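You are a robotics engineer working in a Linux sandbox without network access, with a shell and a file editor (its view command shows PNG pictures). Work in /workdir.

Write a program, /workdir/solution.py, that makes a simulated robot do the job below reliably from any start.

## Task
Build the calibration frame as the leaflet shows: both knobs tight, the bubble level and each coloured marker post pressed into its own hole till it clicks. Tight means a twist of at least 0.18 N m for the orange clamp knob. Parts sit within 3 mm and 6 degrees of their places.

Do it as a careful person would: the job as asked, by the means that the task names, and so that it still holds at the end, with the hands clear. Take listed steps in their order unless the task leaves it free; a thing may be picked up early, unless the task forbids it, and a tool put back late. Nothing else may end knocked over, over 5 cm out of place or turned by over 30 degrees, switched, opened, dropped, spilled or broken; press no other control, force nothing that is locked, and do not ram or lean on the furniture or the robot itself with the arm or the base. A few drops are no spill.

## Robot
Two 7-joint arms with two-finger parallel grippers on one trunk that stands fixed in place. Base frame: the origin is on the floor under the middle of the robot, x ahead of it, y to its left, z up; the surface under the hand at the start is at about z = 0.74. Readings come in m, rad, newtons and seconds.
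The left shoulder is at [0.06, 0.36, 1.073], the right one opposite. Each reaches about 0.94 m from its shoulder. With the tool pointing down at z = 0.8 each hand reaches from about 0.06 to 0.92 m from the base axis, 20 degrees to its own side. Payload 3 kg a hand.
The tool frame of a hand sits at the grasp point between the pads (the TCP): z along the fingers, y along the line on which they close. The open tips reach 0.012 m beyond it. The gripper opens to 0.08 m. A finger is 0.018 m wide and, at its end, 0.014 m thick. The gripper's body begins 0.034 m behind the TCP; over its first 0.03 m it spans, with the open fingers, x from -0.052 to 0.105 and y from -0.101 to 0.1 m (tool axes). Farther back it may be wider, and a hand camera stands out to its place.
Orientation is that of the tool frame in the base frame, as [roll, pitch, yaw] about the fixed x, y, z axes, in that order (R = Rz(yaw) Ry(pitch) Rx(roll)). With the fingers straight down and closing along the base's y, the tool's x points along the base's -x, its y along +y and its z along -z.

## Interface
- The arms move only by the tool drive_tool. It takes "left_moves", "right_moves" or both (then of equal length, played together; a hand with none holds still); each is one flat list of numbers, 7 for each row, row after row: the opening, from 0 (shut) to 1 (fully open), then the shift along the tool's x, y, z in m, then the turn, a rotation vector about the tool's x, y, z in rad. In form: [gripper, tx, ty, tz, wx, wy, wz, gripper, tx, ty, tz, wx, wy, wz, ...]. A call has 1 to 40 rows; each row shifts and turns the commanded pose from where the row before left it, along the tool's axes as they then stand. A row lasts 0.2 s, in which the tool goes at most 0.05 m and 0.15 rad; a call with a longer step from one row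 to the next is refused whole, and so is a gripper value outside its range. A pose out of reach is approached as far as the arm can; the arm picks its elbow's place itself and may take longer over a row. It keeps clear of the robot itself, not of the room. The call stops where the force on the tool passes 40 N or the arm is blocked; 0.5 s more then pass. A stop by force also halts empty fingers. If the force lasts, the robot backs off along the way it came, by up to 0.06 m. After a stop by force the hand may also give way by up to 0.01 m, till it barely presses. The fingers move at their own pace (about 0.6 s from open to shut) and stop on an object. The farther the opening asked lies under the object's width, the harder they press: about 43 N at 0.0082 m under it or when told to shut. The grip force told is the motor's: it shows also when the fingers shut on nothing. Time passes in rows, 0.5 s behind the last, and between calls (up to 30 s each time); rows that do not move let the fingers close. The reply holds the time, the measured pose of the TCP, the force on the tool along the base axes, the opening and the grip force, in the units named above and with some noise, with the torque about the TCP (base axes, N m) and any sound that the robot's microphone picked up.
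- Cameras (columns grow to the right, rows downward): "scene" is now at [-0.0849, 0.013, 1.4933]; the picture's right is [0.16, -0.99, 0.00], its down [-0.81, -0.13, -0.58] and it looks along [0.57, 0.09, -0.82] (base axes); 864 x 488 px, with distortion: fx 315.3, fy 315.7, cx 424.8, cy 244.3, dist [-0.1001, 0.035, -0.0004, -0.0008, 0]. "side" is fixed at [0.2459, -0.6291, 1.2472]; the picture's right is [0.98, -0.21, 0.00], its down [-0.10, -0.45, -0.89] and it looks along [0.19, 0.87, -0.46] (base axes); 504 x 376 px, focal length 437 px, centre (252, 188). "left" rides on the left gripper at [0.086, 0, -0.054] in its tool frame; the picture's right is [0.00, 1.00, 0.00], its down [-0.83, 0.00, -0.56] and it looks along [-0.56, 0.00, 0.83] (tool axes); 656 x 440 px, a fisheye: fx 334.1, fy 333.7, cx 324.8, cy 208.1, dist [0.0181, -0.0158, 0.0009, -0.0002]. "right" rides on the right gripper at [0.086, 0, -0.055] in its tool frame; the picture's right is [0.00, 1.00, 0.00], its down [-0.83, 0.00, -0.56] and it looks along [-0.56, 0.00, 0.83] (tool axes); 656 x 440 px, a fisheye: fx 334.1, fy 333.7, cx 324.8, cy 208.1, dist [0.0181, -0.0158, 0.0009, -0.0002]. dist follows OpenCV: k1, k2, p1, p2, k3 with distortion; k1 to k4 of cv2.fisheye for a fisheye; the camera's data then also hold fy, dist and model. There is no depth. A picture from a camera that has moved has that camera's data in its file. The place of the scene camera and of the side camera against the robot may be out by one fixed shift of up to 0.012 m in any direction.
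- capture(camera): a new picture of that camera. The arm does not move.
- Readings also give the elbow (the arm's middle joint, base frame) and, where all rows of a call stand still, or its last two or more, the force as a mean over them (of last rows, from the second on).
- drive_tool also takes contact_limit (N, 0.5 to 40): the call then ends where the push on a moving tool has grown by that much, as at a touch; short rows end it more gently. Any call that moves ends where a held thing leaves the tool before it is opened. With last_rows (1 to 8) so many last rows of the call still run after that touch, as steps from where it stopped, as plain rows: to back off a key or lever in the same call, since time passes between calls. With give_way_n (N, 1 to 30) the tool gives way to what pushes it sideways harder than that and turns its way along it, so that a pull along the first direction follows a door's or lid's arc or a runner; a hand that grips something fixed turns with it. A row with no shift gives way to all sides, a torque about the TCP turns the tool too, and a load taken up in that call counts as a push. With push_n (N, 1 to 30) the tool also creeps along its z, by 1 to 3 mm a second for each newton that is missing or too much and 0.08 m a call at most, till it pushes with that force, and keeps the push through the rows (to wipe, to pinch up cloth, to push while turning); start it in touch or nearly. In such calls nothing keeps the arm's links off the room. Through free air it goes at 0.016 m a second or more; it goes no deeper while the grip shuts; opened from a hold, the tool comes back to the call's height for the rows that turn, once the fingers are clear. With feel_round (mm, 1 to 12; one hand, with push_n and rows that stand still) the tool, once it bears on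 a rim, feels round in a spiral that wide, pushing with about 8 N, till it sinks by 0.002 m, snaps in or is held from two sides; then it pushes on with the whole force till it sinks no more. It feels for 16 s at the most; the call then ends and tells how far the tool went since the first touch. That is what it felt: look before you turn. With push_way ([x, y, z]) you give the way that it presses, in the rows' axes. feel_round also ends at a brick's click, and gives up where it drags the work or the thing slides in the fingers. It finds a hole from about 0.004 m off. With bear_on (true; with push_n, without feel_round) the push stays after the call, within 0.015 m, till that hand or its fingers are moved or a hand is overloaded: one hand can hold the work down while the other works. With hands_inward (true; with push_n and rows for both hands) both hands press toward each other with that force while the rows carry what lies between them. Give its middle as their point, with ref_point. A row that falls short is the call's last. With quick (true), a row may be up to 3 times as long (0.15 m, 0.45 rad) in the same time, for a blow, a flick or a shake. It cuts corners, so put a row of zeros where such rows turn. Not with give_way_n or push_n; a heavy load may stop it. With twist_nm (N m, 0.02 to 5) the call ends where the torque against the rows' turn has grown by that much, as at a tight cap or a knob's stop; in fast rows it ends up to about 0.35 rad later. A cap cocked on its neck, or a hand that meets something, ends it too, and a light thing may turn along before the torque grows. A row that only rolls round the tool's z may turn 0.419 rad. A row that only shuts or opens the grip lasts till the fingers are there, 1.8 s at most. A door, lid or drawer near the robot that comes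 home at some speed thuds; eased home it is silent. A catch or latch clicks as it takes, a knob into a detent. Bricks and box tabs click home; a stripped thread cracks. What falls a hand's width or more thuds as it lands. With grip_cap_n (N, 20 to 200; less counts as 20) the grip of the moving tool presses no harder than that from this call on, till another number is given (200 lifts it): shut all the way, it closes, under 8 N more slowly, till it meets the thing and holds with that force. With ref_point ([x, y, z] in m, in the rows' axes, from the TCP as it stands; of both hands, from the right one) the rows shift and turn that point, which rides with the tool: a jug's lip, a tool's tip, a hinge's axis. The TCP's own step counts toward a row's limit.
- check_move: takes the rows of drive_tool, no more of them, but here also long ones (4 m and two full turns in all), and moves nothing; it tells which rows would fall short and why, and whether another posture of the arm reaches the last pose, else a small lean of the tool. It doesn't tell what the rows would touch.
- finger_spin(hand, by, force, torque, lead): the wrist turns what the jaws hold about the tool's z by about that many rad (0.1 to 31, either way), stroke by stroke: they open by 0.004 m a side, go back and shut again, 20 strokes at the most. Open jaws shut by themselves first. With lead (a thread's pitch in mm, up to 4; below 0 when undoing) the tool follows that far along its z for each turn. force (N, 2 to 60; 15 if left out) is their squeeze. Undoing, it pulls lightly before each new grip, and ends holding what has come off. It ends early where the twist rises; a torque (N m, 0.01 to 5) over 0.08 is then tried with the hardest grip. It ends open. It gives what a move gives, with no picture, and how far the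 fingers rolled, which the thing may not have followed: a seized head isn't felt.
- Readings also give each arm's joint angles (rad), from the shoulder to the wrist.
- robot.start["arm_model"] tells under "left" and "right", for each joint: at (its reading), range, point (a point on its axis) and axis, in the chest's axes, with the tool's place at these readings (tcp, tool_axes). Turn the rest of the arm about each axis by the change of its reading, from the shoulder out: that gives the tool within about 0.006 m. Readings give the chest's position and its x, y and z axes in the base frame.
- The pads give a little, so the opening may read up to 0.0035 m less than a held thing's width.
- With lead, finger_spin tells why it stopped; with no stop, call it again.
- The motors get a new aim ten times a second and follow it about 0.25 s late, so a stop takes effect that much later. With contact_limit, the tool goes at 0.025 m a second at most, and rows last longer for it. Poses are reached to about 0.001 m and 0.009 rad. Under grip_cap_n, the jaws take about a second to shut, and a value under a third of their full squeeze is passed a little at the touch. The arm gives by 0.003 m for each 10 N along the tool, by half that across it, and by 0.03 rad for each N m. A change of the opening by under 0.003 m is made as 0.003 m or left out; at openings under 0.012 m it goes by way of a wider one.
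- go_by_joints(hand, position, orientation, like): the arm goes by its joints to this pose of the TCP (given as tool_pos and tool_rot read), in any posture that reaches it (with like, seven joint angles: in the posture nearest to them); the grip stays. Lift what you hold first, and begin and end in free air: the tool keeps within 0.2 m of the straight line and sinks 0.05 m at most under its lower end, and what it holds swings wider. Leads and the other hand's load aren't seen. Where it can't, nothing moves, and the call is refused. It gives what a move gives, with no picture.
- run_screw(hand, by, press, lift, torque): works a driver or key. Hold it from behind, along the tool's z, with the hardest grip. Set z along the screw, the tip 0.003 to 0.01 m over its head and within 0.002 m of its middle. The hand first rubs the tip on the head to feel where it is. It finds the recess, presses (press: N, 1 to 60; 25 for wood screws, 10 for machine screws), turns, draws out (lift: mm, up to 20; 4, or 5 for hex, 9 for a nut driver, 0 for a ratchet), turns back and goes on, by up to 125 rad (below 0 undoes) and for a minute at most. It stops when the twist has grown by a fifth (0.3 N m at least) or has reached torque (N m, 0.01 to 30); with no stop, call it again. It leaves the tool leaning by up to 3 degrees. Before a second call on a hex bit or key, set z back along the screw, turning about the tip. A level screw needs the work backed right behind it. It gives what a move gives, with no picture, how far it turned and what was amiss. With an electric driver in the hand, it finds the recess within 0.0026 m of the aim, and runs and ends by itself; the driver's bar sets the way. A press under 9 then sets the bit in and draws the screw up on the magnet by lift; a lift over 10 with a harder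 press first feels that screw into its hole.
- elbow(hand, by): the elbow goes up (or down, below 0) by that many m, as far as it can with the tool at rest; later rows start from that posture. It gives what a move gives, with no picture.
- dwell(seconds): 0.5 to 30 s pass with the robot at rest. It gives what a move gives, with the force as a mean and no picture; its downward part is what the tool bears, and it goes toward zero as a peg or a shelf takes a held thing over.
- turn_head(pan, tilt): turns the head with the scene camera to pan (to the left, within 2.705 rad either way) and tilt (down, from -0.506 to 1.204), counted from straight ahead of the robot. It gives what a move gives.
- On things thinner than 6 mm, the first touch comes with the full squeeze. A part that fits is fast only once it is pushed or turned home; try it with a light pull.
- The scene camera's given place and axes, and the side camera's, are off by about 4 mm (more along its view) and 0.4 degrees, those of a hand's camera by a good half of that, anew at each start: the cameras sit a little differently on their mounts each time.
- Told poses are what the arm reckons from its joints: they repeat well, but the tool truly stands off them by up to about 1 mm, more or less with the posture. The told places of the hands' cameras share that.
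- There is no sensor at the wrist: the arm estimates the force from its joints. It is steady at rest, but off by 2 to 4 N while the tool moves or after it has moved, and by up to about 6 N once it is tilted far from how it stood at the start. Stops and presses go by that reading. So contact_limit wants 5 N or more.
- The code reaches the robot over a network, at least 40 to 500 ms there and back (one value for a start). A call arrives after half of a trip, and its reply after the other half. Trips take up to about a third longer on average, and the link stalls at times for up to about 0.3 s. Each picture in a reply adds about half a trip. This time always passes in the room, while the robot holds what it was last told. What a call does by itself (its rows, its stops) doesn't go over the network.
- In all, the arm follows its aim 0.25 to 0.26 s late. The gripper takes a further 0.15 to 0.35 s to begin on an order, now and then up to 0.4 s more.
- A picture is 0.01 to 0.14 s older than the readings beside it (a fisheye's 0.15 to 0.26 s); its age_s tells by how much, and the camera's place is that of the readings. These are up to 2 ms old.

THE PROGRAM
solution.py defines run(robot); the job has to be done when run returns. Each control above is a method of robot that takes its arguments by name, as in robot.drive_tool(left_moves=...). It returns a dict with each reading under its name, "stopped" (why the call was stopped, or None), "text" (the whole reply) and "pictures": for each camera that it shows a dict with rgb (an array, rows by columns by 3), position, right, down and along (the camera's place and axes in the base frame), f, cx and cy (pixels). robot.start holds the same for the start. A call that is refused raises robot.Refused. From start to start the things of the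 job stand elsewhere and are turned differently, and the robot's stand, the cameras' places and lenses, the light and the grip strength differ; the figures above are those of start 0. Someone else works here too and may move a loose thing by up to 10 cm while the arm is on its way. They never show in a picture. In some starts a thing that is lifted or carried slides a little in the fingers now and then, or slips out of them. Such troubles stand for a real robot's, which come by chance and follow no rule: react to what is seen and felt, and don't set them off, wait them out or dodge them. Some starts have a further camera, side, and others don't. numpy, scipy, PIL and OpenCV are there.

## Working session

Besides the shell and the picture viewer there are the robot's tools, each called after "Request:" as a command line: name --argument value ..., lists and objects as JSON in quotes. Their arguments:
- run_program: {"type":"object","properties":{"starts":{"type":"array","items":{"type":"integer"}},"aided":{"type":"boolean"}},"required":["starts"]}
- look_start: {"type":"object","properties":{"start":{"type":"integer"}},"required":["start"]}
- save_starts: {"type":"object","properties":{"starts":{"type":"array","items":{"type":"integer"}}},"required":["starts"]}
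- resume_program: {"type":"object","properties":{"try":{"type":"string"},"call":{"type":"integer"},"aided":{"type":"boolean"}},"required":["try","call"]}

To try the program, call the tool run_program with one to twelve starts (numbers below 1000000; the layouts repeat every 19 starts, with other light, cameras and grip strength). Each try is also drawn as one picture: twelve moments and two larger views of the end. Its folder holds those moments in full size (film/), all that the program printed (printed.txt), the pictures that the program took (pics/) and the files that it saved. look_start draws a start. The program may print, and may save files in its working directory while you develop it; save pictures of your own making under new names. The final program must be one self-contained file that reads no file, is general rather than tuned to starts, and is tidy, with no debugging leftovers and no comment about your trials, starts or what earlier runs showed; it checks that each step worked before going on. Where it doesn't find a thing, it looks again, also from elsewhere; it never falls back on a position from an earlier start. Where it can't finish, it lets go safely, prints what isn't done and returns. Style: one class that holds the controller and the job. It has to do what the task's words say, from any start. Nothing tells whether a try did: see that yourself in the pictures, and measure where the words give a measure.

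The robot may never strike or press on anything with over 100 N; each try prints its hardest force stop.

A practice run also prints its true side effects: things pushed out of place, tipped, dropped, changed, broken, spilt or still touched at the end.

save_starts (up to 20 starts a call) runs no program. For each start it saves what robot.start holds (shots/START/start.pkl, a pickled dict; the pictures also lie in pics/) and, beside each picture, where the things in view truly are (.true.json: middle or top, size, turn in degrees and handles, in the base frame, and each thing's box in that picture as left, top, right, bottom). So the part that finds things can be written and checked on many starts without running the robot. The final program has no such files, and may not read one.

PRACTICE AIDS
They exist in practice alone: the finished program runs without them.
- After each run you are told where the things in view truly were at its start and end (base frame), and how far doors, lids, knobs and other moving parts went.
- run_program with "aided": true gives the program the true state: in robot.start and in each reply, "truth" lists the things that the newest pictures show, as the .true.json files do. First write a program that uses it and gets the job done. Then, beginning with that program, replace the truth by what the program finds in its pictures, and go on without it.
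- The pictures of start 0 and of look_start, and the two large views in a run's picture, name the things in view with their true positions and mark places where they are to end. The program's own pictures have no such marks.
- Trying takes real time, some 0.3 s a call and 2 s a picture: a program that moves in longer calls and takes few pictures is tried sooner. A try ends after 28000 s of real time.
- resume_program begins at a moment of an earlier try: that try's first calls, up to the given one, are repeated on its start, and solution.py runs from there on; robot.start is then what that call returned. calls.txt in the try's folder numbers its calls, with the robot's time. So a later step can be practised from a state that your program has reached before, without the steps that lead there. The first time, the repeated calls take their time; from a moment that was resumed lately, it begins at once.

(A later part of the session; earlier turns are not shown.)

```bash
cd /workdir; cat dev/b_vision.py
```

```text
# ---------------------------------------------------------------- pictures

FOUND, EXPECTED = 0.48, 0.27

# What falls off across the edge of a thing of this colour.
EDGES = {
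    "bright": lambda r, g, b, level: np.maximum.reduce([r, g, b]) * (3 * level + 0.06),
    "black": lambda r, g, b, level: -level,
    "dark": lambda r, g, b, level: -np.sqrt(level),
    "grey": lambda r, g, b, level: 2 * (b - r),
    "white": lambda r, g, b, level: 2 * (b - r) + 1.5 * np.minimum(level, 0.3),
    "red": lambda r, g, b, level: 2 * (r - g),
    "orange": lambda r, g, b, level: 2 * (r - b),
    "wood": lambda r, g, b, level: 2 * (r - b),
    "yellow": lambda r, g, b, level: -6 * b,
    "lime": lambda r, g, b, level: 2 * (g - b),
    "green": lambda r, g, b, level: 3 * (g - r),
    "blue": lambda r, g, b, level: 2 * (b - r)}

# From 0 to 1, how much a tone looks like this colour.
COLOURS = {
    "table": lambda r, g, b, level: ramp(abs(b - r + 0.045) + abs(g - 1 / 3), 0.125, 0.09) * ramp(level, 0.12, 0.25),
    "black": lambda r, g, b, level: ramp(level, 0.2, 0.08),
    "grey": lambda r, g, b, level: (ramp(b - r, 0.035, 0.08) * ramp(b, 0.65, 0.55) * ramp(g, 0.38, 0.34)
                                    * ramp(level, 0.08, 0.2)),
    "white": lambda *tone: np.maximum(COLOURS["grey"](*tone), 0.65 * COLOURS["table"](*tone)),
    "red": lambda r, g, b, level: ramp(r - g, 0.25, 0.45) * ramp(g, 0.22, 0.17),
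    "orange": lambda r, g, b, level: (ramp(r - g, 0.12, 0.24) * ramp(g, 0.32, 0.29) * ramp(g, 0.13, 0.18)
                                      * ramp(level, 0.03, 0.07)),
    "wood": lambda r, g, b, level: ramp(r - b, 0.12, 0.2) * ramp(abs(g - 0.335), 0.06, 0.035),
    "yellow": lambda r, g, b, level: ramp(g - b, 0.15, 0.28) * ramp(r - g, 0, 0.05) * ramp(g, 0.355, 0.385),
    "lime": lambda r, g, b, level: (ramp(g - r, 0.02, 0.1) * ramp(r - b, -0.02, 0.04)
                                    * ramp(level + 2 * np.maximum(g - r - 0.1, 0), 0.25, 0.45)),
    "green": lambda r, g, b, level: ramp(g - r, 0.15, 0.3) * ramp(g - b, 0.08, 0.2) * ramp(r, 0.3, 0.25),
    "blue": lambda r, g, b, level: ramp(b - g, 0.18, 0.35)}


def project(view, points):
    """Pixels of base-frame points in a fisheye view."""
    local = (points - view.eye[:3, 3]) @ view.eye[:3, :3]
    radius = norm(local[..., :2]) + 1e-12
    angle = np.arctan2(radius, local[..., 2])
    bent = angle * np.polyval(view.lens, np.minimum(angle * angle, 2))
    return local[..., :2] * (bent / radius)[..., None] * view.focal + view.middle


def rays_of(view, pixels):
    offset = (pixels - view.middle) / view.focal
    bent = angle = norm(offset) + 1e-12
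    for _ in range(4):
        angle = bent / np.polyval(view.lens, angle * angle)
    rays = np.concatenate([offset * (np.sin(angle) / bent)[..., None], np.cos(angle)[..., None]], -1)
    return rays @ view.eye[:3, :3].T


def sample(image, pixels, how=cv2.INTER_LINEAR):
    places = pixels.astype(np.float32).reshape(len(pixels), -1, 2)
    return cv2.remap(image, places, None, how).reshape(pixels.shape[:-1] + image.shape[2:])


def tones(view, pixels, how=cv2.INTER_LINEAR):
    """The shares of red, green and blue and the brightness at the pixels, told against the table top."""
    light = np.maximum(np.moveaxis(sample(view.light, pixels, how), -1, 0), 0)
    level = (light[0] + light[1] + light[2]) / 3
    return *((light + 0.02) / (3 * level + 0.06)), level


def free_pixels(view, blockers):
    """1 where the view reaches the table's level past the blockers, else 0."""
    rows, columns = view.size
    pixels = np.stack(np.meshgrid(np.arange(0, columns, 4), np.arange(0, rows, 4)), -1) + 1.5
    eye, rays = view.eye[:3, 3], rays_of(view, pixels)
    points = eye + rays * ((TABLE - eye[2]) / np.minimum(rays[..., 2], -0.05))[..., None]
    free = ~hidden(points, eye, blockers, 0.002) & (norm(pixels - view.middle) < 1.02 * view.focal[0])
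    return cv2.resize(free.astype(np.float32), (columns, rows), interpolation=cv2.INTER_NEAREST)


def table_colour(pixels):
    """The commonest colour among the brighter pixels."""
    pixels = pixels[pixels.mean(1) >= 0.25 * np.percentile(pixels.mean(1), 90)] + 1e-4
    tint = np.log(pixels[:, ::2] / pixels[:, 1:2])
    middle = np.median(tint, 0)
    for reach in (0.25, 0.15, 0.1):
        gaps = norm(tint - middle)
        near = gaps <= max(reach, gaps.min())
        middle = np.median(tint[near], 0)
    return np.median(pixels[near], 0)


def eye_of(picture):
    return pose(picture["position"], np.stack([picture[key] for key in ("right", "down", "along")], 1))


def make_view(picture, fix, blockers, table=None):
    """A hand camera's picture with its geometry and with its colours told against the table top."""
    view = SimpleNamespace(eye=eye_of(picture) @ fix, blockers=blockers, size=picture["rgb"].shape[:2],
                           focal=np.array([picture["f"], picture["fy"]]), lens=[*picture["dist"][::-1], 1.0],
                           middle=np.array([picture["cx"], picture["cy"]]) - 0.5)
    view.free = free_pixels(view, view.blockers)
    light = cv2.GaussianBlur((picture["rgb"].astype(np.float32) / 255) ** 2.2, (0, 0), 0.7)
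    view.table = table_colour(light[::4, ::4][view.free[::4, ::4] > 0]) if table is None else table
    view.light = light / view.table
    return view


def solids_of(poses, without=None):
    return [(frame, SHAPES[name].solids) for name, frame in poses.items() if name != without]


def masked(views, poses):
    """The views without the pixels that these things cover."""
    return [changed(view, free=view.free * free_pixels(view, solids_of(poses))) for view in views]


# ---------------------------------------------------------------- searching by colour

def shown(views, probe, frames, blockers=()):
    """The share of a probe's visible points that look as they should, for each of the frames."""
    count, heights = probe.points.shape[:2]
    points = carry(frames, probe.points.reshape(-1, 3)).reshape(-1, count, heights, 3)
    total = weight = 0
    for view in views:
        pixels = project(view, points)
        if probe.test == "step":
            value = ramp(EDGES[probe.colour](*tones(view, pixels)) @ (1, -1), 0.03, 0.09)
        else:
            value = COLOURS[probe.colour](*tones(view, pixels)).min(-1)
        free = (sample(view.free, pixels) * ~hidden(points, view.eye[:3, 3], blockers, 0.001)).min(-1)
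        total = total + (free * (1 - value if probe.test == "lacks" else value)).sum(-1)
        weight = weight + free.sum(-1)
    return (total + (0.06 if probe.test == "lacks" else 0.03) * count) / (weight + 0.12 * count)


def likeness(views, name, frames, others=None):
    """From 0 to 1, how well the part's colours match the pictures at each of the frames."""
    blockers = solids_of(others or {}, name)
    body, second, *rest = (shown(views, probe, frames, blockers) for probe in SHAPES[name].probes)
    if name in ARMS:
        return body * second * (0.6 + 0.4 * np.mean(rest, 0))
    return body * np.prod([second, *rest], 0) ** (1 / (1 + len(rest)))


def search(views, name, cells, count=3):
    """The likeliest resting poses of a thing among the table's cells, best first."""
    shape, found = SHAPES[name], []
    key = shape.probes[0]._replace(points=shape.probes[0].points[:1])
    size = norm(np.ptp(cloud(name), axis=0))
    pitch = np.clip(size / 20, 0.005, 0.015)
    yaws = np.arange(0, 2 * np.pi, min(3 * pitch / size, 0.26))
    if name in KNOBS or name == "level":
        yaws = np.zeros(1)
    elif name in LEAFLETS:
        yaws = np.linspace(-0.7, 0.7, 15)
    for rest in shape.rests:
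        rest = moved(rest, -carry(rest, key.points[0, 0]) * (1, 1, 0))

        def frames(states):
            return flat(states[:, 0], states[:, 1], TABLE, states[:, 2]) @ rest

        heat = np.concatenate([shown(views, key, frames(part)) for part in np.array_split(cells * (1, 1, 0), 4)])
        seeds = cells[np.argsort(-heat)[:np.count_nonzero(heat > 0.3)], :2]
        seeds = seeds[np.sort(np.unique(np.round(seeds / pitch), axis=0, return_index=True)[1])[:500]]
        if not len(seeds):
            continue
        states = np.c_[np.repeat(seeds, len(yaws), 0), np.tile(yaws, len(seeds))]
        scores = likeness(views[::1 + (len(states) * len(views) > 40000)], name, frames(states))
        for _ in range(2 * count):
            state = states[scores.argmax()]
            scores[(norm(states[:, :2] - state[:2]) < 3 * pitch) & (np.abs(wrap(states[:, 2] - state[2])) < 0.5)] = -1
            for step in pitch * np.array([1, 0.7, 0.5, 0.3, 0.15]):
                tries = state + grid(*[(0, -step, step)] * 3) * (1, 1, 2 / size * (len(yaws) > 1))
                values = likeness(views, name, frames(tries))
                state = tries[values.argmax()]
            found.append((values.max(), frames(state[None])[0]))
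    return [frame for _, frame in sorted(found, key=lambda entry: -entry[0])[:count]]


# ---------------------------------------------------------------- fitting edges

def silhouette(solid, eye):
    """The outline of one solid as seen from the eye, all in the frame of its part."""
    sight, half, marks = eye - solid.centre, solid.half, []
    if solid.kind == "ball":
        axis, slant = unit(sight), min(half[0] / norm(sight), 1)
        across = unit(np.cross(axis, np.eye(3)[np.abs(axis).argmin()]))
        ring = spokes(36) @ np.stack([across, np.cross(axis, across), axis])
        outward = ring * np.sqrt(1 - slant ** 2) + axis * slant
        return [Mark(solid.colour, solid.centre + half[0] * outward, np.cross(axis, ring), outward)]
    if solid.kind == "rod":
        facing = np.arctan2(sight[1], sight[0])
        wide = np.arccos(min(half[0] / (norm(sight[:2]) + 1e-9), 1))
        for end in (-1, 1):
            limits = (wide, 2 * np.pi - wide) if end * sight[2] > half[2] else (-wide, wide)
            ring = spokes(int(np.ptp(limits) * 5) + 1, *np.add(limits, facing))
            rim = circle(solid.colour, solid.centre + end * half[2] * EZ, half[0], ring)
            marks.append(rim._replace(outward=unit(ring + end * EZ)))
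            if wide > 0.3:
                outward = spokes(1, facing + end * wide, facing + end * wide)[0]
                middle = solid.centre + half[0] * outward
                marks.append(line(solid.colour, middle - half[2] * EZ, middle + half[2] * EZ, outward))
        return marks
    for axis, signs in product((0, 1), product((-1, 1), repeat=2)):
        others = [1 - axis, 2]
        if (sight[others] * signs > half[others]).sum() == 1:
            outward = np.zeros(3)
            outward[others] = signs
            middle, reach = solid.centre + outward * half, np.eye(3)[axis] * (half - 0.002)
            marks.append(line(solid.colour, middle - reach, middle + reach, unit(outward)))
    return marks


def visible_edges(name, eye):
    """The marks and outlines of a part that its own body neither hides nor backs."""
    shape, marks = SHAPES[name], []
    for mark in shape.marks:
        if name in LEAFLETS or eye[2] > mark.points[0, 2]:
            above = [solid for solid in shape.solids if solid.centre[2] - solid.half[2] > mark.points[0, 2] - 1e-6]
            marks.append((mark, ~hidden(mark.points, eye, [(SAME, above if name == "corner" else [])])))
    for solid in shape.solids:
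        for mark in silhouette(solid, eye) if solid.colour else []:
            keep = np.ones(len(mark.points), bool)
            for other in shape.solids:
                near, far = span(other, eye, mark.points - eye, 0.0008)
                contrasts = other.kind == "ball" and solid.colour != "white"
                keep &= (near >= far) | (other is solid) | (contrasts & (near > 1))
            marks.append((mark, keep))
    return [Mark(mark.colour, *(part[keep] for part in mark[1:])) for mark, keep in marks if keep.any()]


def find_edges(view, name, frame, reach, blockers):
    """Pairs each visible edge point of the part with the strongest step across it in the picture.

    Each row holds the point, its gap from the step in pixels, how that gap grows as the point
    moves, the step's strength and the number of its colour.
    """
    rows, steps = [np.zeros((0, 9))], np.arange(-reach - 2, reach + 2.01, 0.5)
    for mark in visible_edges(name, carry(inverse(frame), view.eye[:3, 3])):
        points = carry(frame, mark.points)
        pixels, *shifted = project(view, points + 1e-4 * np.eye(4, 3, -1)[:, None])
        flow = np.stack([(other - pixels) / 1e-4 for other in shifted], -1)
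        along, outward = ((flow @ (ways @ frame[:3, :3].T)[..., None])[..., 0] for ways in mark[2:])
        normals = unit(along)[:, ::-1] * (1, -1)
        normals *= np.sign((normals * outward).sum(1, keepdims=True))
        across = pixels[:, None] + steps[:, None] * normals[:, None]
        profile = EDGES[mark.colour](*tones(view, across, cv2.INTER_CUBIC))
        slope = -2 * gaussian_filter1d(profile, 1.5, axis=1, order=1)[:, 3:-3]
        best = (slope * (1 - 0.4 * (steps[3:-3] / reach) ** 2))[:, 1:-1].argmax(1) + 1
        before, top, after = (slope[np.arange(len(best)), best + k] for k in (-1, 0, 1))
        peak = np.clip(0.25 * (before - after) / np.minimum(before - 2 * top + after, -1e-9), -1, 1)
        strength = 0.7 * ramp(top, 0.008, 0.05) if mark.colour in ("grey", "white") else ramp(top, 0.008, 0.1)
        inside = (pixels > 4).all(1) & (pixels < np.array(view.size[::-1]) - 5).all(1)
        inside &= norm(pixels - view.middle) < 1.02 * view.focal[0]
        rows.append(np.c_[points, -steps[3:-3][best] - peak, (normals[:, None] @ flow)[:, 0], strength,
                          np.full(len(best), list(EDGES).index(mark.colour))][inside])
    rows = np.vstack(rows)
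    return rows[~hidden(rows[:, :3], view.eye[:3, 3], view.blockers + blockers)]


def motion_slopes(edges, centre):
    """How the edges' gaps grow with a shift of their part and with a turn of it about the centre."""
    return np.hstack([edges[:, 4:7], np.cross(edges[:, :3] - centre, edges[:, 4:7])])


def solve(edges, slopes, state, slack, reach):
    """One robust least-squares step; each colour's edges may also lie a little in or out."""
    kinds = edges[:, 8:] == np.unique(edges[:, 8])
    gaps, slopes = edges[:, 3] - slopes @ state, np.hstack([slopes, kinds])
    values, prior = np.r_[state, np.zeros(kinds.shape[1])], np.eye(slopes.shape[1]) / 0.4 ** 2
    prior[:len(state), :len(state)] = np.linalg.inv(slack)
    for scale in np.geomspace(reach, max(0.5, reach / 6), 6):
        weighted = slopes.T * edges[:, 7] / (1 + ((gaps + slopes @ values) / scale) ** 2)
        values = np.linalg.solve(weighted @ slopes + prior, -weighted @ gaps)
    return values[:len(state)], (np.abs(gaps + slopes @ values) < 1.2) & (edges[:, 7] > 0.15)


def displaced(frame, centre, state):
    return pose(centre + state[:3], state[3:]) @ pose(-centre) @ frame


def spread(shifts, turns, axes=SAME[:3, :3]):
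    """The covariance of a pose that may shift and turn by so much along and about the axes."""
    both = np.kron(np.eye(2), axes)
    return both @ np.diag(np.square([*shifts, *turns])) @ both.T


RESTING = spread((0.004, 0.004, 0.0002), (0.002, 0.002, 0.08))


def align(views, parts, others, slack=RESTING, centre=None, reaches=(10, 5, 3, 2)):
    """Moves the parts as one onto their edges; gives how well these match, up to 1, and the new poses."""
    if centre is None:
        centre = np.mean([carry(frame, middle_of(name)) for name, frame in parts.items()], 0)
    state, good, poses = np.zeros(6), [False], parts
    for reach in reaches:
        edges = np.vstack([find_edges(view, name, frame, reach, solids_of(others | poses, name))
                           for view in views for name, frame in poses.items()])
        if len(edges) < 12:
            break
        state, good = solve(edges, motion_slopes(edges, centre + state[:3]), state, slack, reach)
        poses = {name: displaced(frame, centre, state) for name, frame in parts.items()}
    return 0.4 + 0.6 * ramp(np.mean(good), 0.1, 0.7), poses


def fit(views, parts, others, trust=0.0, **options):
    """Aligns the parts; gives a score up to 1 and their new poses. Edges alone can score as much as the trust."""
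    match, poses = align(views, parts, others, **options)
    colours = max(likeness(views, name, frame[None], others | poses)[0] for name, frame in poses.items())
    return match * (trust + (1 - trust) * colours), poses


def held_fit(views, name, start, slack, centre):
    """The score and pose of a part in the fingers, which may show in front of them."""
    match, poses = align(views, {name: start}, {}, slack, centre, (7, 4, 2, 2))
    whole = [changed(view, free=np.ones_like(view.free)) for view in views]
    shares = [shown(whole, probe, poses[name][None], views[0].blockers)[0]
              for probe in SHAPES[name].probes if probe.test == "has"]
    return match ** 2 * (0.2 + 0.8 * np.mean(shares)), poses[name]


def play_of(name, tool, play=None):
    """How far a held part may be off: by play across and along the fingers and in pitch about the pads."""
    usual = (0.0006, 0.0006, 0.04 if by_ball(name) else 0.008) if name in POSTS else (0.0008, 0.0015, 0.03)
    across, along, pitch = play or usual
    return spread((across, 0.0005, along), (0.005, pitch, 0.005), tool[:3, :3])


def find_held(views, name, tool, expected, slack):
    """Looks for a held part that may have slid down in the pads or swung down about them."""
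    pad = carry(tool, PAD)
    lever = np.cross(EZ, carry(expected, middle_of(name)) - pad) @ tool[:3, 1]
    swings = (0, 0.06, 0.12) if name in ARMS else np.arange(0, 1.1, 0.15) if abs(lever) > 0.008 else [0]
    fits = []
    for slide, swing in product((0, 0.004, 0.008), swings):
        start = displaced(expected, pad, np.r_[-slide * EZ, np.sign(lever) * swing * tool[:3, 1]])
        score, frame = held_fit(views, name, start, slack, pad)
        fits.append((score - 10 * slide - 0.05 * swing, frame))
    return max(fits, key=lambda entry: entry[0])


def best_fit(views, name, starts, others, **options):
    """The score and pose of the best among the fits from these starts."""
    fits = [fit(views, {name: start}, others, **options) for start in starts]
    score, poses = max(fits, key=lambda entry: entry[0], default=(0, {}))
    return score, poses.get(name)


def find(views, name, cells, others):
    """The pose of a thing that rests among these cells, clear of the others, or None."""
    score, frame = best_fit(views, name, search(masked(views, others), name, cells), others)
    return frame if score > FOUND else None


def calibrate(views, poses):
    """The error of a hand camera's mount that makes its views agree on the hand's pads and on the resting parts."""
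    names = list(poses)
    centres = [carry(poses[name], middle_of(name)) for name in names]
    slack = np.kron(np.eye(len(names) + 1), RESTING)
    slack[:6, :6] = spread((0.002, 0.002, 0.004), [0.005] * 3)
    state, eyes = np.zeros(len(slack)), [view.eye for view in views]
    for reach in (22, 12, 6, 4, 2, 2):
        found, slopes = [], []
        for view in views:
            pads = find_edges(changed(view, blockers=[]), "pads", view.tool @ DOWN, reach, [])
            for k, name in enumerate([None, *names] if reach < 10 else [None]):
                own, edges = slice(6 * k, 6 * k + 6), pads
                if name:
                    frame = displaced(poses[name], centres[k - 1], state[own])
                    edges = find_edges(view, name, frame, reach, solids_of(poses, name))
                rows = np.zeros((len(edges), len(state)))
                rows[:, own] = motion_slopes(edges, centres[k - 1])
                rows[:, :6] = -motion_slopes(edges, view.eye[:3, 3]) @ np.kron(np.eye(2), view.eye[:3, :3])
                found.append(edges)
                slopes.append(rows)
        state, _ = solve(np.vstack(found), np.vstack(slopes), state, slack, reach)
        for view, eye in zip(views, eyes):
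            view.eye = eye @ pose(state[:3], state[3:6])
    return pose(state[:3], state[3:6])


# ---------------------------------------------------------------- the table top

CELL, ORIGIN, EXTENT = 0.005, np.array([0.15, -0.85]), (200, 340)
CELLS = np.c_[ORIGIN + CELL * grid(*map(np.arange, EXTENT)), np.full(np.prod(EXTENT), TABLE)]


def bare_share(views):
    """For each cell, the share of the views that show bare table there; NaN where none shows it."""
    total = weight = 0
    for view in views:
        pixels = project(view, CELLS.reshape(*EXTENT, 3))
        free = sample(view.free, pixels)
        total, weight = total + free * COLOURS["table"](*tones(view, pixels)), weight + free
    return total / np.where(weight > 0.5, weight, np.nan)


def opened(mask, size):
    return cv2.morphologyEx(mask.astype(np.uint8), cv2.MORPH_OPEN, np.ones((size, size)))


def table_depth(views):
    """How far each cell lies inside the table's outline."""
    contours, _ = cv2.findContours(opened(bare_share(views) > 0.7, 5), cv2.RETR_EXTERNAL, cv2.CHAIN_APPROX_SIMPLE)
    top = np.zeros(EXTENT, np.uint8)
    if contours:
        cv2.fillConvexPoly(top, cv2.convexHull(max(contours, key=cv2.contourArea)), 1)
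    return CELL * distance_transform_edt(top)


def cell_of(points, pitch=CELL):
    index = np.rint((points[..., :2] - ORIGIN) / pitch).astype(int)
    return tuple(np.clip(index[..., axis], 0, round(EXTENT[axis] * CELL / pitch) - 1) for axis in (0, 1))


def distances(poses, above=0.0):
    """For each cell, how far it is from whatever of these things stands higher than so much."""
    empty = np.ones(EXTENT, bool)
    empty[0, 0] = False
    for name, frame in poses.items():
        points = carry(frame, cloud(name))
        empty[cell_of(points[points[:, 2] > TABLE + above])] = False
    return CELL * distance_transform_edt(empty)


def seated_fit(views, name, seat, others):
    """The score and pose of a part on its seat; a knob may still be up on its thread."""
    slack, start = RESTING, seat
    if name in KNOBS:
        slack, start = spread((0.0007, 0.0007, 0.005), [0.005] * 3), moved(seat, THREAD / 2 * EZ)
    score, frame = best_fit(views, name, [start], others, slack=slack, reaches=(7, 4, 2))
    return score * (norm(carry(frame, middle_of(name)) - carry(start, middle_of(name))) < 0.007), frame


def find_corner(views, cells, others, placed):
    """The pose of the corner piece, or None. Once arms cover it, they lead the way to it."""
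    clear, arms, fits = masked(views, others), [arm for arm in ARMS if arm in placed], [(FOUND, None)]
    starts = search(clear, "corner", cells)
    starts += [frame @ inverse(seat_of(arm)) for arm in arms for frame in search(clear, arm, cells) if is_upright(frame)]
    for start in starts:
        score, frame = best_fit(views, "corner", [start], others | assembled(start, placed))
        whole = others | assembled(frame, placed)
        if score > EXPECTED / 2:
            fits.append((score + sum(seated_fit(views, arm, whole[arm], whole)[0] for arm in arms), frame))
    return max(fits, key=lambda entry: entry[0])[1]


def take_stock(views, placed):
    """Everything the views show: the things' poses, which placed parts are on their seats, the table and clutter."""
    poses, depth = {}, table_depth(views)
    cells = CELLS[(depth.ravel() > 0) & (CELLS[:, 0] < 1.0) & (CELLS[:, 1] > -0.62)]
    scene = SimpleNamespace(poses=poses, fitted=[], depth=depth)

    def note(name, frame):
        if frame is not None:
            poses[name] = frame

    for name in LEAFLETS:
        note(name, find(views, name, CELLS[np.abs(CELLS[:, 0] - 0.8) < 0.22], poses))
        if name in poses:
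            x, y, _ = carry(inverse(poses[name] @ inverse(SHAPES[name].rests[0])), cells).T
            cells = cells[(x < 0) | (np.abs(y) > 0.22)]
    note("rack", find(views, "rack", cells, poses))
    note("corner", find_corner(views, cells, poses, placed))
    for name in PARTS:
        if name in placed and base_of(name) in ("corner", *scene.fitted) and "corner" in poses:
            expected = assembled(poses["corner"], placed) | poses
            score, frame = seated_fit(views, name, poses[base_of(name)] @ seat_of(name), expected)
            if score > EXPECTED:
                poses[name] = frame
                scene.fitted.append(name)
    for name in POSTS:
        if name not in poses and "rack" in poses:
            holes = [poses["rack"] @ pose((x, 0, RACK_TOP - PIN)) for x in RACK_HOLES]
            score, frame = best_fit(views, name, holes, poses, reaches=(4, 2))
            note(name, frame if score > EXPECTED else None)
    for name in PARTS:
        note(name, None if name in poses else find(views, name, cells, poses))
    strange = (bare_share(masked(views, poses)) < 0.3) & (depth > 0.02) & (distances(poses) > 0.025)
    scene.clutter = opened(strange, 3)
    return scene
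```

```bash
cd /workdir; cat dev/c_plan.py
```

```text
# ---------------------------------------------------------------- grips

Grip = namedtuple("Grip", "tools width opening fits cost upright", defaults=[True])
Plan = namedtuple("Plan", "cost picker grip pick placer place")

SPINS = np.arange(24) * np.pi / 12
TILTS = (0.0, 0.26, -0.26, 0.52, -0.44, 0.78)
STROKE_SPINS = 4
PLAY, WIDEST = 0.014, 0.08
NO_PLAN = Plan(np.inf, None, None, None, None, None)


def low_tools(x, floor, yaws, tilt):
    """Tool poses that pinch above x with the fingertips at the floor's height."""
    height = floor + 0.004 * np.cos(tilt) + 0.009 * abs(np.sin(tilt))
    return flat(x, 0, height, yaws) @ DOWN @ pose(turn=tilt * EY) @ pose(-0.008 * EZ)


def lying_grips(name):
    """A lying post is handed over by its collar. Its ball, ends and pin serve to lay it elsewhere."""
    length, level = POSTS[name][2], inverse(SHAPES[name].rests[0])
    places = [(0.0145, 0, 0.0146, play, TILTS, cost) for play, cost in ((PLAY, 0), (0.008, 1))]
    places += [(length - BALL, off, 2 * BALL, PLAY, TILTS, 1) for off in (0, -0.4, 0.4)]
    places += [(length / 2, np.pi / 2, length, min(PLAY, WIDEST - length), TILTS, 1.5)] * (length < WIDEST - 0.008)
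    places += [(-0.001, off, 0.0056, 0.009, TILTS[:5], 4) for off in (0, -0.25, 0.25)]
    return [Grip(level @ low_tools(x, 0.0015, [yaw + flip], tilt), width, width + play,
                 x == 0.0145 and flip == tilt == 0, cost + abs(tilt), False)
            for x, yaw, width, play, tilts, cost in places for flip in (0, np.pi) for tilt in tilts]


def upright_grips(name):
    """An upright post is held by its stem under the ball, or by the ball if the stem is too short."""
    ball_height = POSTS[name][2] - BALL
    height, width, tilts = ball_height - 0.021, 0.008, TILTS[:5]
    if by_ball(name):
        height, width, tilts = ball_height, 2 * BALL, TILTS[:1]
    return [Grip(flat(0, 0, height, SPINS) @ DOWN @ pose(turn=tilt * EY) @ pose(-0.0035 * EZ),
                 width, 2 * BALL + PLAY, True, 4 * abs(tilt)) for tilt in tilts]


@lru_cache(None)
def grips_of(name, upright=True):
    """The ways to hold a part; a grip's tool poses, in the part's frame, differ by spins of a round part."""
    if name in POSTS:
        return upright_grips(name) if upright else lying_grips(name)
    if name == "corner":
        return [Grip(low_tools(0, PLATE + 0.0018, [yaw], tilt), 0.037, 0.037 + PLAY, True, 8 * abs(tilt))
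                for yaw in (-np.pi / 4, 3 * np.pi / 4) for tilt in TILTS[:4]]
    if name in ARMS:
        return [Grip(low_tools(x, PLATE + 0.0018, [yaw], tilt), 0.026, 0.026 + PLAY, x < 0.09 and tilt < 0.6, 3 * abs(tilt))
                for x in (0.078, 0.125) for yaw in (0, np.pi) for tilt in TILTS]
    floor, width = (0.0135, 0.026) if name == "level" else (0.0025, WHEEL)
    return [Grip(low_tools(0, 0.0025 if tilt else floor, SPINS, tilt), width, width + PLAY, tilt == 0, abs(tilt))
            for tilt in TILTS]


# ---------------------------------------------------------------- reach and clearance

FINE = 0.0025
CLUTTER_HEIGHT = 0.08
SHOULDERS = {hand: np.array([0.06, 0.36 * SIDE[hand], 1.073]) for hand in HANDS}
PARKED = {hand: pose((0.3, 0.55 * SIDE[hand], 1.1)) @ DOWN for hand in HANDS}


def posture(hand, tools):
    """For tool poses: the distance from shoulder to wrist, the last joint's twist and the tool's heading."""
    along = tools[..., :3, 2]
    arm = tools[..., :3, 3] - 0.207 * along - SHOULDERS[hand]
    outward = arm * (1, 1, 0)
    outward = unit(outward - along * (outward * along).sum(-1, keepdims=True))
    twist = np.arctan2(*(-(outward * tools[..., :3, axis]).sum(-1) for axis in (1, 0)))
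    twist = wrap(twist + SIDE[hand] * np.pi / 4)
    return norm(arm - 0.088 * outward), twist, twist + np.arctan2(arm[..., 1], arm[..., 0])


@lru_cache(None)
def hand_cloud(opening):
    fingers = [skin(solid, 0.007) for solid in finger_solids(opening)]
    return np.vstack(fingers + [skin(solid, 0.02, 0.003) for solid in PALM + CAMERA])


def relief(scene, without=()):
    """Two height maps of what stands on the table: with a narrow and with a wide margin."""
    heights = np.kron(scene.clutter, np.full((2, 2), CLUTTER_HEIGHT)).astype(np.float32)
    for name, frame in scene.poses.items():
        if name not in without:
            points = carry(frame, cloud(name))
            np.maximum.at(heights, cell_of(points, FINE), (points[:, 2] - TABLE).astype(np.float32))
    return [TABLE + cv2.dilate(heights + np.float32(above) * (heights > 0), cv2.getStructuringElement(shape, (size, size)))
            for shape, size, above in ((cv2.MORPH_RECT, 3, 0.001), (cv2.MORPH_ELLIPSE, 11, 0.006))]


def intrusion(heights, frames, points):
    """How deep the points of each frame reach into the height map."""
    points = carry(frames, points)
    return (heights[cell_of(points, FINE)] - points[..., 2]).max(-1)


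def effort(scene, maps, hand, tools, opening, watched=None):
    """What speaks against each tool pose; infinite where the hand can't get there."""
    stretch, twist, _ = posture(hand, tools)
    cost = 2 * ramp(stretch, 0.66, 0.708) + (twist / 2.6) ** 4 + ramp(-SIDE[hand] * tools[:, 1, 3], 0, 0.3)
    cost[(np.abs(stretch - 0.504) > 0.204) | (np.abs(twist) > 2.6)] = np.inf
    for heights, penalty in zip(maps, (np.inf, 1.5)):
        possible = np.flatnonzero(np.isfinite(cost))
        cost[possible[intrusion(heights, tools[possible], hand_cloud(opening)) > 0]] += penalty
    if watched is not None:
        sight = watched + np.linspace(0.1, 1, 20)[:, None, None] * (carry(tools, (0.086, 0, -0.075)) - watched)
        cost += (maps[1][cell_of(sight, FINE)] > sight[..., 2]).any(0)
    for tried_hand, tried in scene.failures:
        if tried_hand == hand:
            cost += 3 * ((norm(tools[:, :3, 3] - tried[:3, 3]) < 0.02) & (norm(tools[:, :3, 0] - tried[:3, 0]) < 0.4))
    return cost


def best_tool(scene, maps, hand, name, frame, grip, sweep=0):
    """The cost and the best spin of a grip on a part at this pose, with room to turn by so many spins."""
    watched = carry(frame, 0.02 * EZ if name in POSTS else middle_of(name) + 0.01 * EZ)
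    costs = effort(scene, maps, hand, frame @ grip.tools, grip.opening, watched)
    costs = np.mean([np.roll(costs, k) for k in range(sweep + 1)], 0)
    return costs.min(), grip.tools[costs.argmin()]


# ---------------------------------------------------------------- plans

def cheapest(plans):
    return min([NO_PLAN, *plans], key=lambda plan: plan.cost)


def picks_of(scene, name, fitting=False):
    """The feasible ways to take a part from where it is, as (cost, hand, grip, tool)."""
    frame, maps = scene.poses[name], relief(scene, [name])
    for grip, hand in product(grips_of(name, is_upright(frame)), HANDS):
        if grip.fits or not fitting:
            cost, tool = best_tool(scene, maps, hand, name, frame, grip)
            if np.isfinite(cost):
                yield cost + grip.cost, hand, grip, tool


def turns_over(grip):
    """Whether a post held like this can be passed to the other hand."""
    return grip.fits and (not grip.upright or grip.cost == 0)


def plan_carry(scene, name, picks, goal, without=(), sweep=0):
    """The best way to bring a part to the goal; a post changes hands if it has to stand up or lie down."""
    maps, plans = relief(scene, [name, *without]), []
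    for pick_cost, picker, grip, pick in picks:
        placer, final = picker, grip
        if is_upright(goal) != grip.upright:
            placer, final = OTHER[picker], grips_of(name, not grip.upright)[0]
        if final is grip or turns_over(grip):
            cost, place = best_tool(scene, maps, placer, name, goal, final, sweep)
            plans.append(Plan(pick_cost + cost, picker, grip, pick, placer, place))
    return cheapest(plans)


def plan_meeting(scene, name, tools):
    """A pose for a part at which the hands, with these tool poses in its frame, lean towards each other."""
    left, right = (tools[hand][:3, 2] for hand in HANDS)
    across, up, maps = unit(right - left), -unit(left + right), relief(scene, [name])
    places = grid(np.arange(0.42, 0.68, 0.03), np.arange(-0.15, 0.25, 0.03), TABLE + np.arange(0.09, 0.24, 0.02))
    frames = flat(*places.T) @ pose(turn=np.stack([np.cross(across, up), across, up]))
    others = {other: frame for other, frame in scene.poses.items() if other != name}
    costs = 12 * places[:, 2] + 6 * ramp(scene.depth[cell_of(places)], 0.15, 0.03) + 2 * np.abs(places[:, 1])
    costs += 1.5 * ramp(distances(others)[cell_of(places)], 0.07, 0)
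    costs += sum(effort(scene, maps, hand, moved(frames @ tools[hand], -0.015 * EZ), 0.04) for hand in HANDS)
    if np.isinf(costs.min()):
        raise RuntimeError(f"there is no room to pass the {name} from hand to hand")
    return frames[costs.argmin()]


def plan_fit(scene, name, picks=None):
    """The best way to bring a part straight to its seat."""
    picks = picks_of(scene, name, fitting=True) if picks is None else picks
    seat = scene.poses[base_of(name)] @ seat_of(name)
    return plan_carry(scene, name, picks, seat, ("corner", KNOBS.get(name)), STROKE_SPINS * (name in KNOBS))


def with_pose(scene, poses):
    return changed(scene, poses=scene.poses | poses)


def best_apart(states, costs, count, apart):
    """The cheapest (x, y, yaw) states that are not close to each other."""
    for _ in range(count):
        if np.isfinite(costs.min()):
            state = states[costs.argmin()]
            near = norm(states[:, :2] - state[:2]) + 0.15 * np.abs(wrap(states[:, 2] - state[2])) < apart
            yield costs.min(), state
            costs = np.where(near, np.inf, costs)


def plan_aside(scene, name, picks):
    """A free place on the table from which a part can be fitted, and the way to lay it there."""
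    rest, whole = SHAPES[name].rests[0], assembled(scene.site)
    others = {other: frame for other, frame in scene.poses.items() if other != name}
    room = np.minimum.reduce([distances(others), distances(whole), scene.depth - 0.02,
                              CELL * distance_transform_edt(scene.clutter == 0)])
    states = grid(np.arange(0.3, 0.85, 0.02), np.arange(-0.5, 0.6, 0.02), SPINS[::3 if name in (*ARMS, *POSTS) else 24])
    frames = flat(states[:, 0], states[:, 1], TABLE, states[:, 2]) @ rest
    free, middles = room[cell_of(carry(frames, cloud(name, 0.03)))].min(1), carry(frames, middle_of(name))
    tall = distances(others | whole, 0.05)[cell_of(middles)]
    costs = np.where(free < 0.025, np.inf, 3 * ramp(free, 0.06, 0.025) + 2 * ramp(tall, 0.13, 0.05) + strain(middles))
    costs += 2 * norm(middles - scene.poses[name][:3, 3])
    options, built = [(NO_PLAN, None)], {part: whole[part] for part in ("corner", *PARTS[:PARTS.index(name)])}
    for cost, (x, y, yaw) in best_apart(states, costs, 24, 0.07):
        spot = flat(x, y, TABLE, yaw) @ rest
        plan = plan_carry(scene, name, picks, spot)
        if np.isfinite(plan.cost):
            onward = min(plan_fit(with_pose(scene, built | {name: spot}), name).cost, 20)
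            options.append((plan._replace(cost=cost + plan.cost + onward), spot))
    return min(options, key=lambda option: option[0].cost)


def strain(points):
    """How hard it is for the farther of the two hands to get to the points."""
    farther = np.max([norm((points - shoulder)[..., :2]) for shoulder in SHOULDERS.values()], 0)
    return np.square(ramp(farther, 0.62, 1.02)) * 4


def plan_tightening(scene):
    """One hand holds the long arm's end while the other turns the knobs: (cost, holder, hold, tools by knob)."""
    options, arm = [(np.inf, None, None, None)], scene.poses["long arm"]
    holds = np.vstack([low_tools(0.228, PLATE + 0.0018, [yaw], tilt)
                       for yaw, tilt in ((0, 0.44), (0, 0.7), (np.pi, -0.26), (np.pi, -0.44), (0, -0.44), (np.pi, 0.7))])
    maps, share = relief(scene, ("corner", *ARMS, *KNOBS)), np.linspace(0, 1, 20)[:, None]
    for holder in HANDS:
        turner = OTHER[holder]
        turns = {knob: best_tool(scene, maps, turner, knob, scene.poses[knob], grips_of(knob)[0], STROKE_SPINS)
                 for knob in KNOBS}
        lanes = cKDTree(np.vstack([(1 - share) * scene.poses[knob][:2, 3] + share * end[:2] for knob in KNOBS
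                                   for end in (SHOULDERS[turner], PARKED[turner][:2, 3])]))
        for hold, cost in zip(holds, effort(scene, maps, holder, arm @ holds, 2 * BAR_HALF + PLAY)):
            forearm = (1 - share) * carry(arm @ hold, -0.22 * EZ) + share * SHOULDERS[holder]
            gap = min(lanes.query(carry(arm @ hold, hand_cloud(0.04))[::3, :2])[0].min() - 0.12,
                      lanes.query(forearm[:, :2])[0].min() - 0.17)
            if gap > 0:
                cost += 2 * ramp(gap, 0.02, 0) + sum(turn[0] for turn in turns.values())
                options.append((cost, holder, hold, {knob: turn[1] for knob, turn in turns.items()}))
    return min(options, key=lambda option: option[0])


@lru_cache(None)
def footprint(name):
    """Points in the corner's frame that must be clear of this part before it is its turn."""
    earlier = assembled(SAME, [arm for arm in ARMS if PARTS.index(arm) < PARTS.index(name)])
    points = [carry(frame, cloud(part, 0.02)) for part, frame in earlier.items()]
    jaws = grid((0.07, 0.085, 0.228), (-0.04, -0.027, 0.027, 0.04), [0])
    points += [carry(earlier[arm], jaws[jaws[:, 0] < ARMS[arm][0]]) for arm in ARMS if arm in earlier]
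    return np.unique(np.round(np.vstack(points) * (1, 1, 0), 3), axis=0)


def in_the_way(scene, name, sites, margin):
    """Whether a loose part lies where the frame is to be, for each of these poses of the corner."""
    return distances({name: scene.poses[name]})[cell_of(carry(sites, footprint(name)))].min(-1) < margin


def site_cost(scene, site):
    """What it takes to build the frame with the corner at this pose, step by step."""
    cost, whole = 0.0, assembled(site)
    gone = {name: pose((2, 2, TABLE)) for name in PARTS if in_the_way(scene, name, site, 0.018)}
    if site is not scene.poses["corner"]:
        cost += plan_carry(with_pose(scene, gone), "corner", picks_of(scene, "corner"), site).cost
    scene = with_pose(scene, gone | {"corner": site})
    for name in PARTS:
        if np.isinf(cost):
            break
        step = plan_fit(scene, name).cost
        if np.isinf(step):
            step = plan_fit(scene, name, [(4, hand, grips_of(name)[0], None) for hand in HANDS]).cost
            if name not in gone:
                step += 6 * (name in POSTS and is_upright(scene.poses[name])) + 6 * (not any(picks_of(scene, name)))
        scene = with_pose(scene, {name: whole[name]})
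        cost += step + (plan_tightening(scene)[0] if name == "second knob" else 0)
    return cost


def plan_site(scene):
    """Where to put the corner piece so that the frame can be built with the least trouble."""
    corner = scene.poses["corner"]
    states = np.vstack([[*corner[:2, 3], yaw_of(corner)], grid(np.arange(0.32, 0.8, 0.015), np.arange(-0.15, 0.45, 0.015), SPINS)])
    sites = flat(states[:, 0], states[:, 1], TABLE, states[:, 2])
    fixed = {name: frame for name, frame in scene.poses.items() if name in (*LEAFLETS, "rack")}
    room = np.minimum.reduce([distances(fixed), scene.depth - 0.01, CELL * distance_transform_edt(scene.clutter == 0)])
    work = carry(sites, np.array([frame[:3, 3] for name, frame in assembled(SAME).items() if name not in ARMS]))
    costs = strain(work).sum(1) / 2 + ramp(distances(scene.poses, 0.07)[cell_of(work)], 0.13, 0.06).sum(1)
    costs += 3 * ramp(np.abs(np.cos(states[:, 2])), 0.6, 1) + 3 * norm(states[:, :2] - corner[:2, 3])
    costs[room[cell_of(carry(sites, footprint("level")))].min(1) < 0.02] = np.inf
    keep = np.isfinite(costs)
    for name in PARTS:
        costs[keep] += 4 * in_the_way(scene, name, sites[keep], 0.018)
    costs[0] -= 1
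    best = (np.inf, None)
    for rank, (_, (x, y, yaw)) in enumerate(best_apart(states, costs, 60, 0.045)):
        if rank >= 12 and np.isfinite(best[0]):
            break
        site = corner if (x, y) == tuple(corner[:2, 3]) else flat(x, y, TABLE, yaw)
        best = min(best, (site_cost(scene, site) + 3 * norm(site[:3, 3] - corner[:3, 3]), site), key=lambda entry: entry[0])
    return best
```

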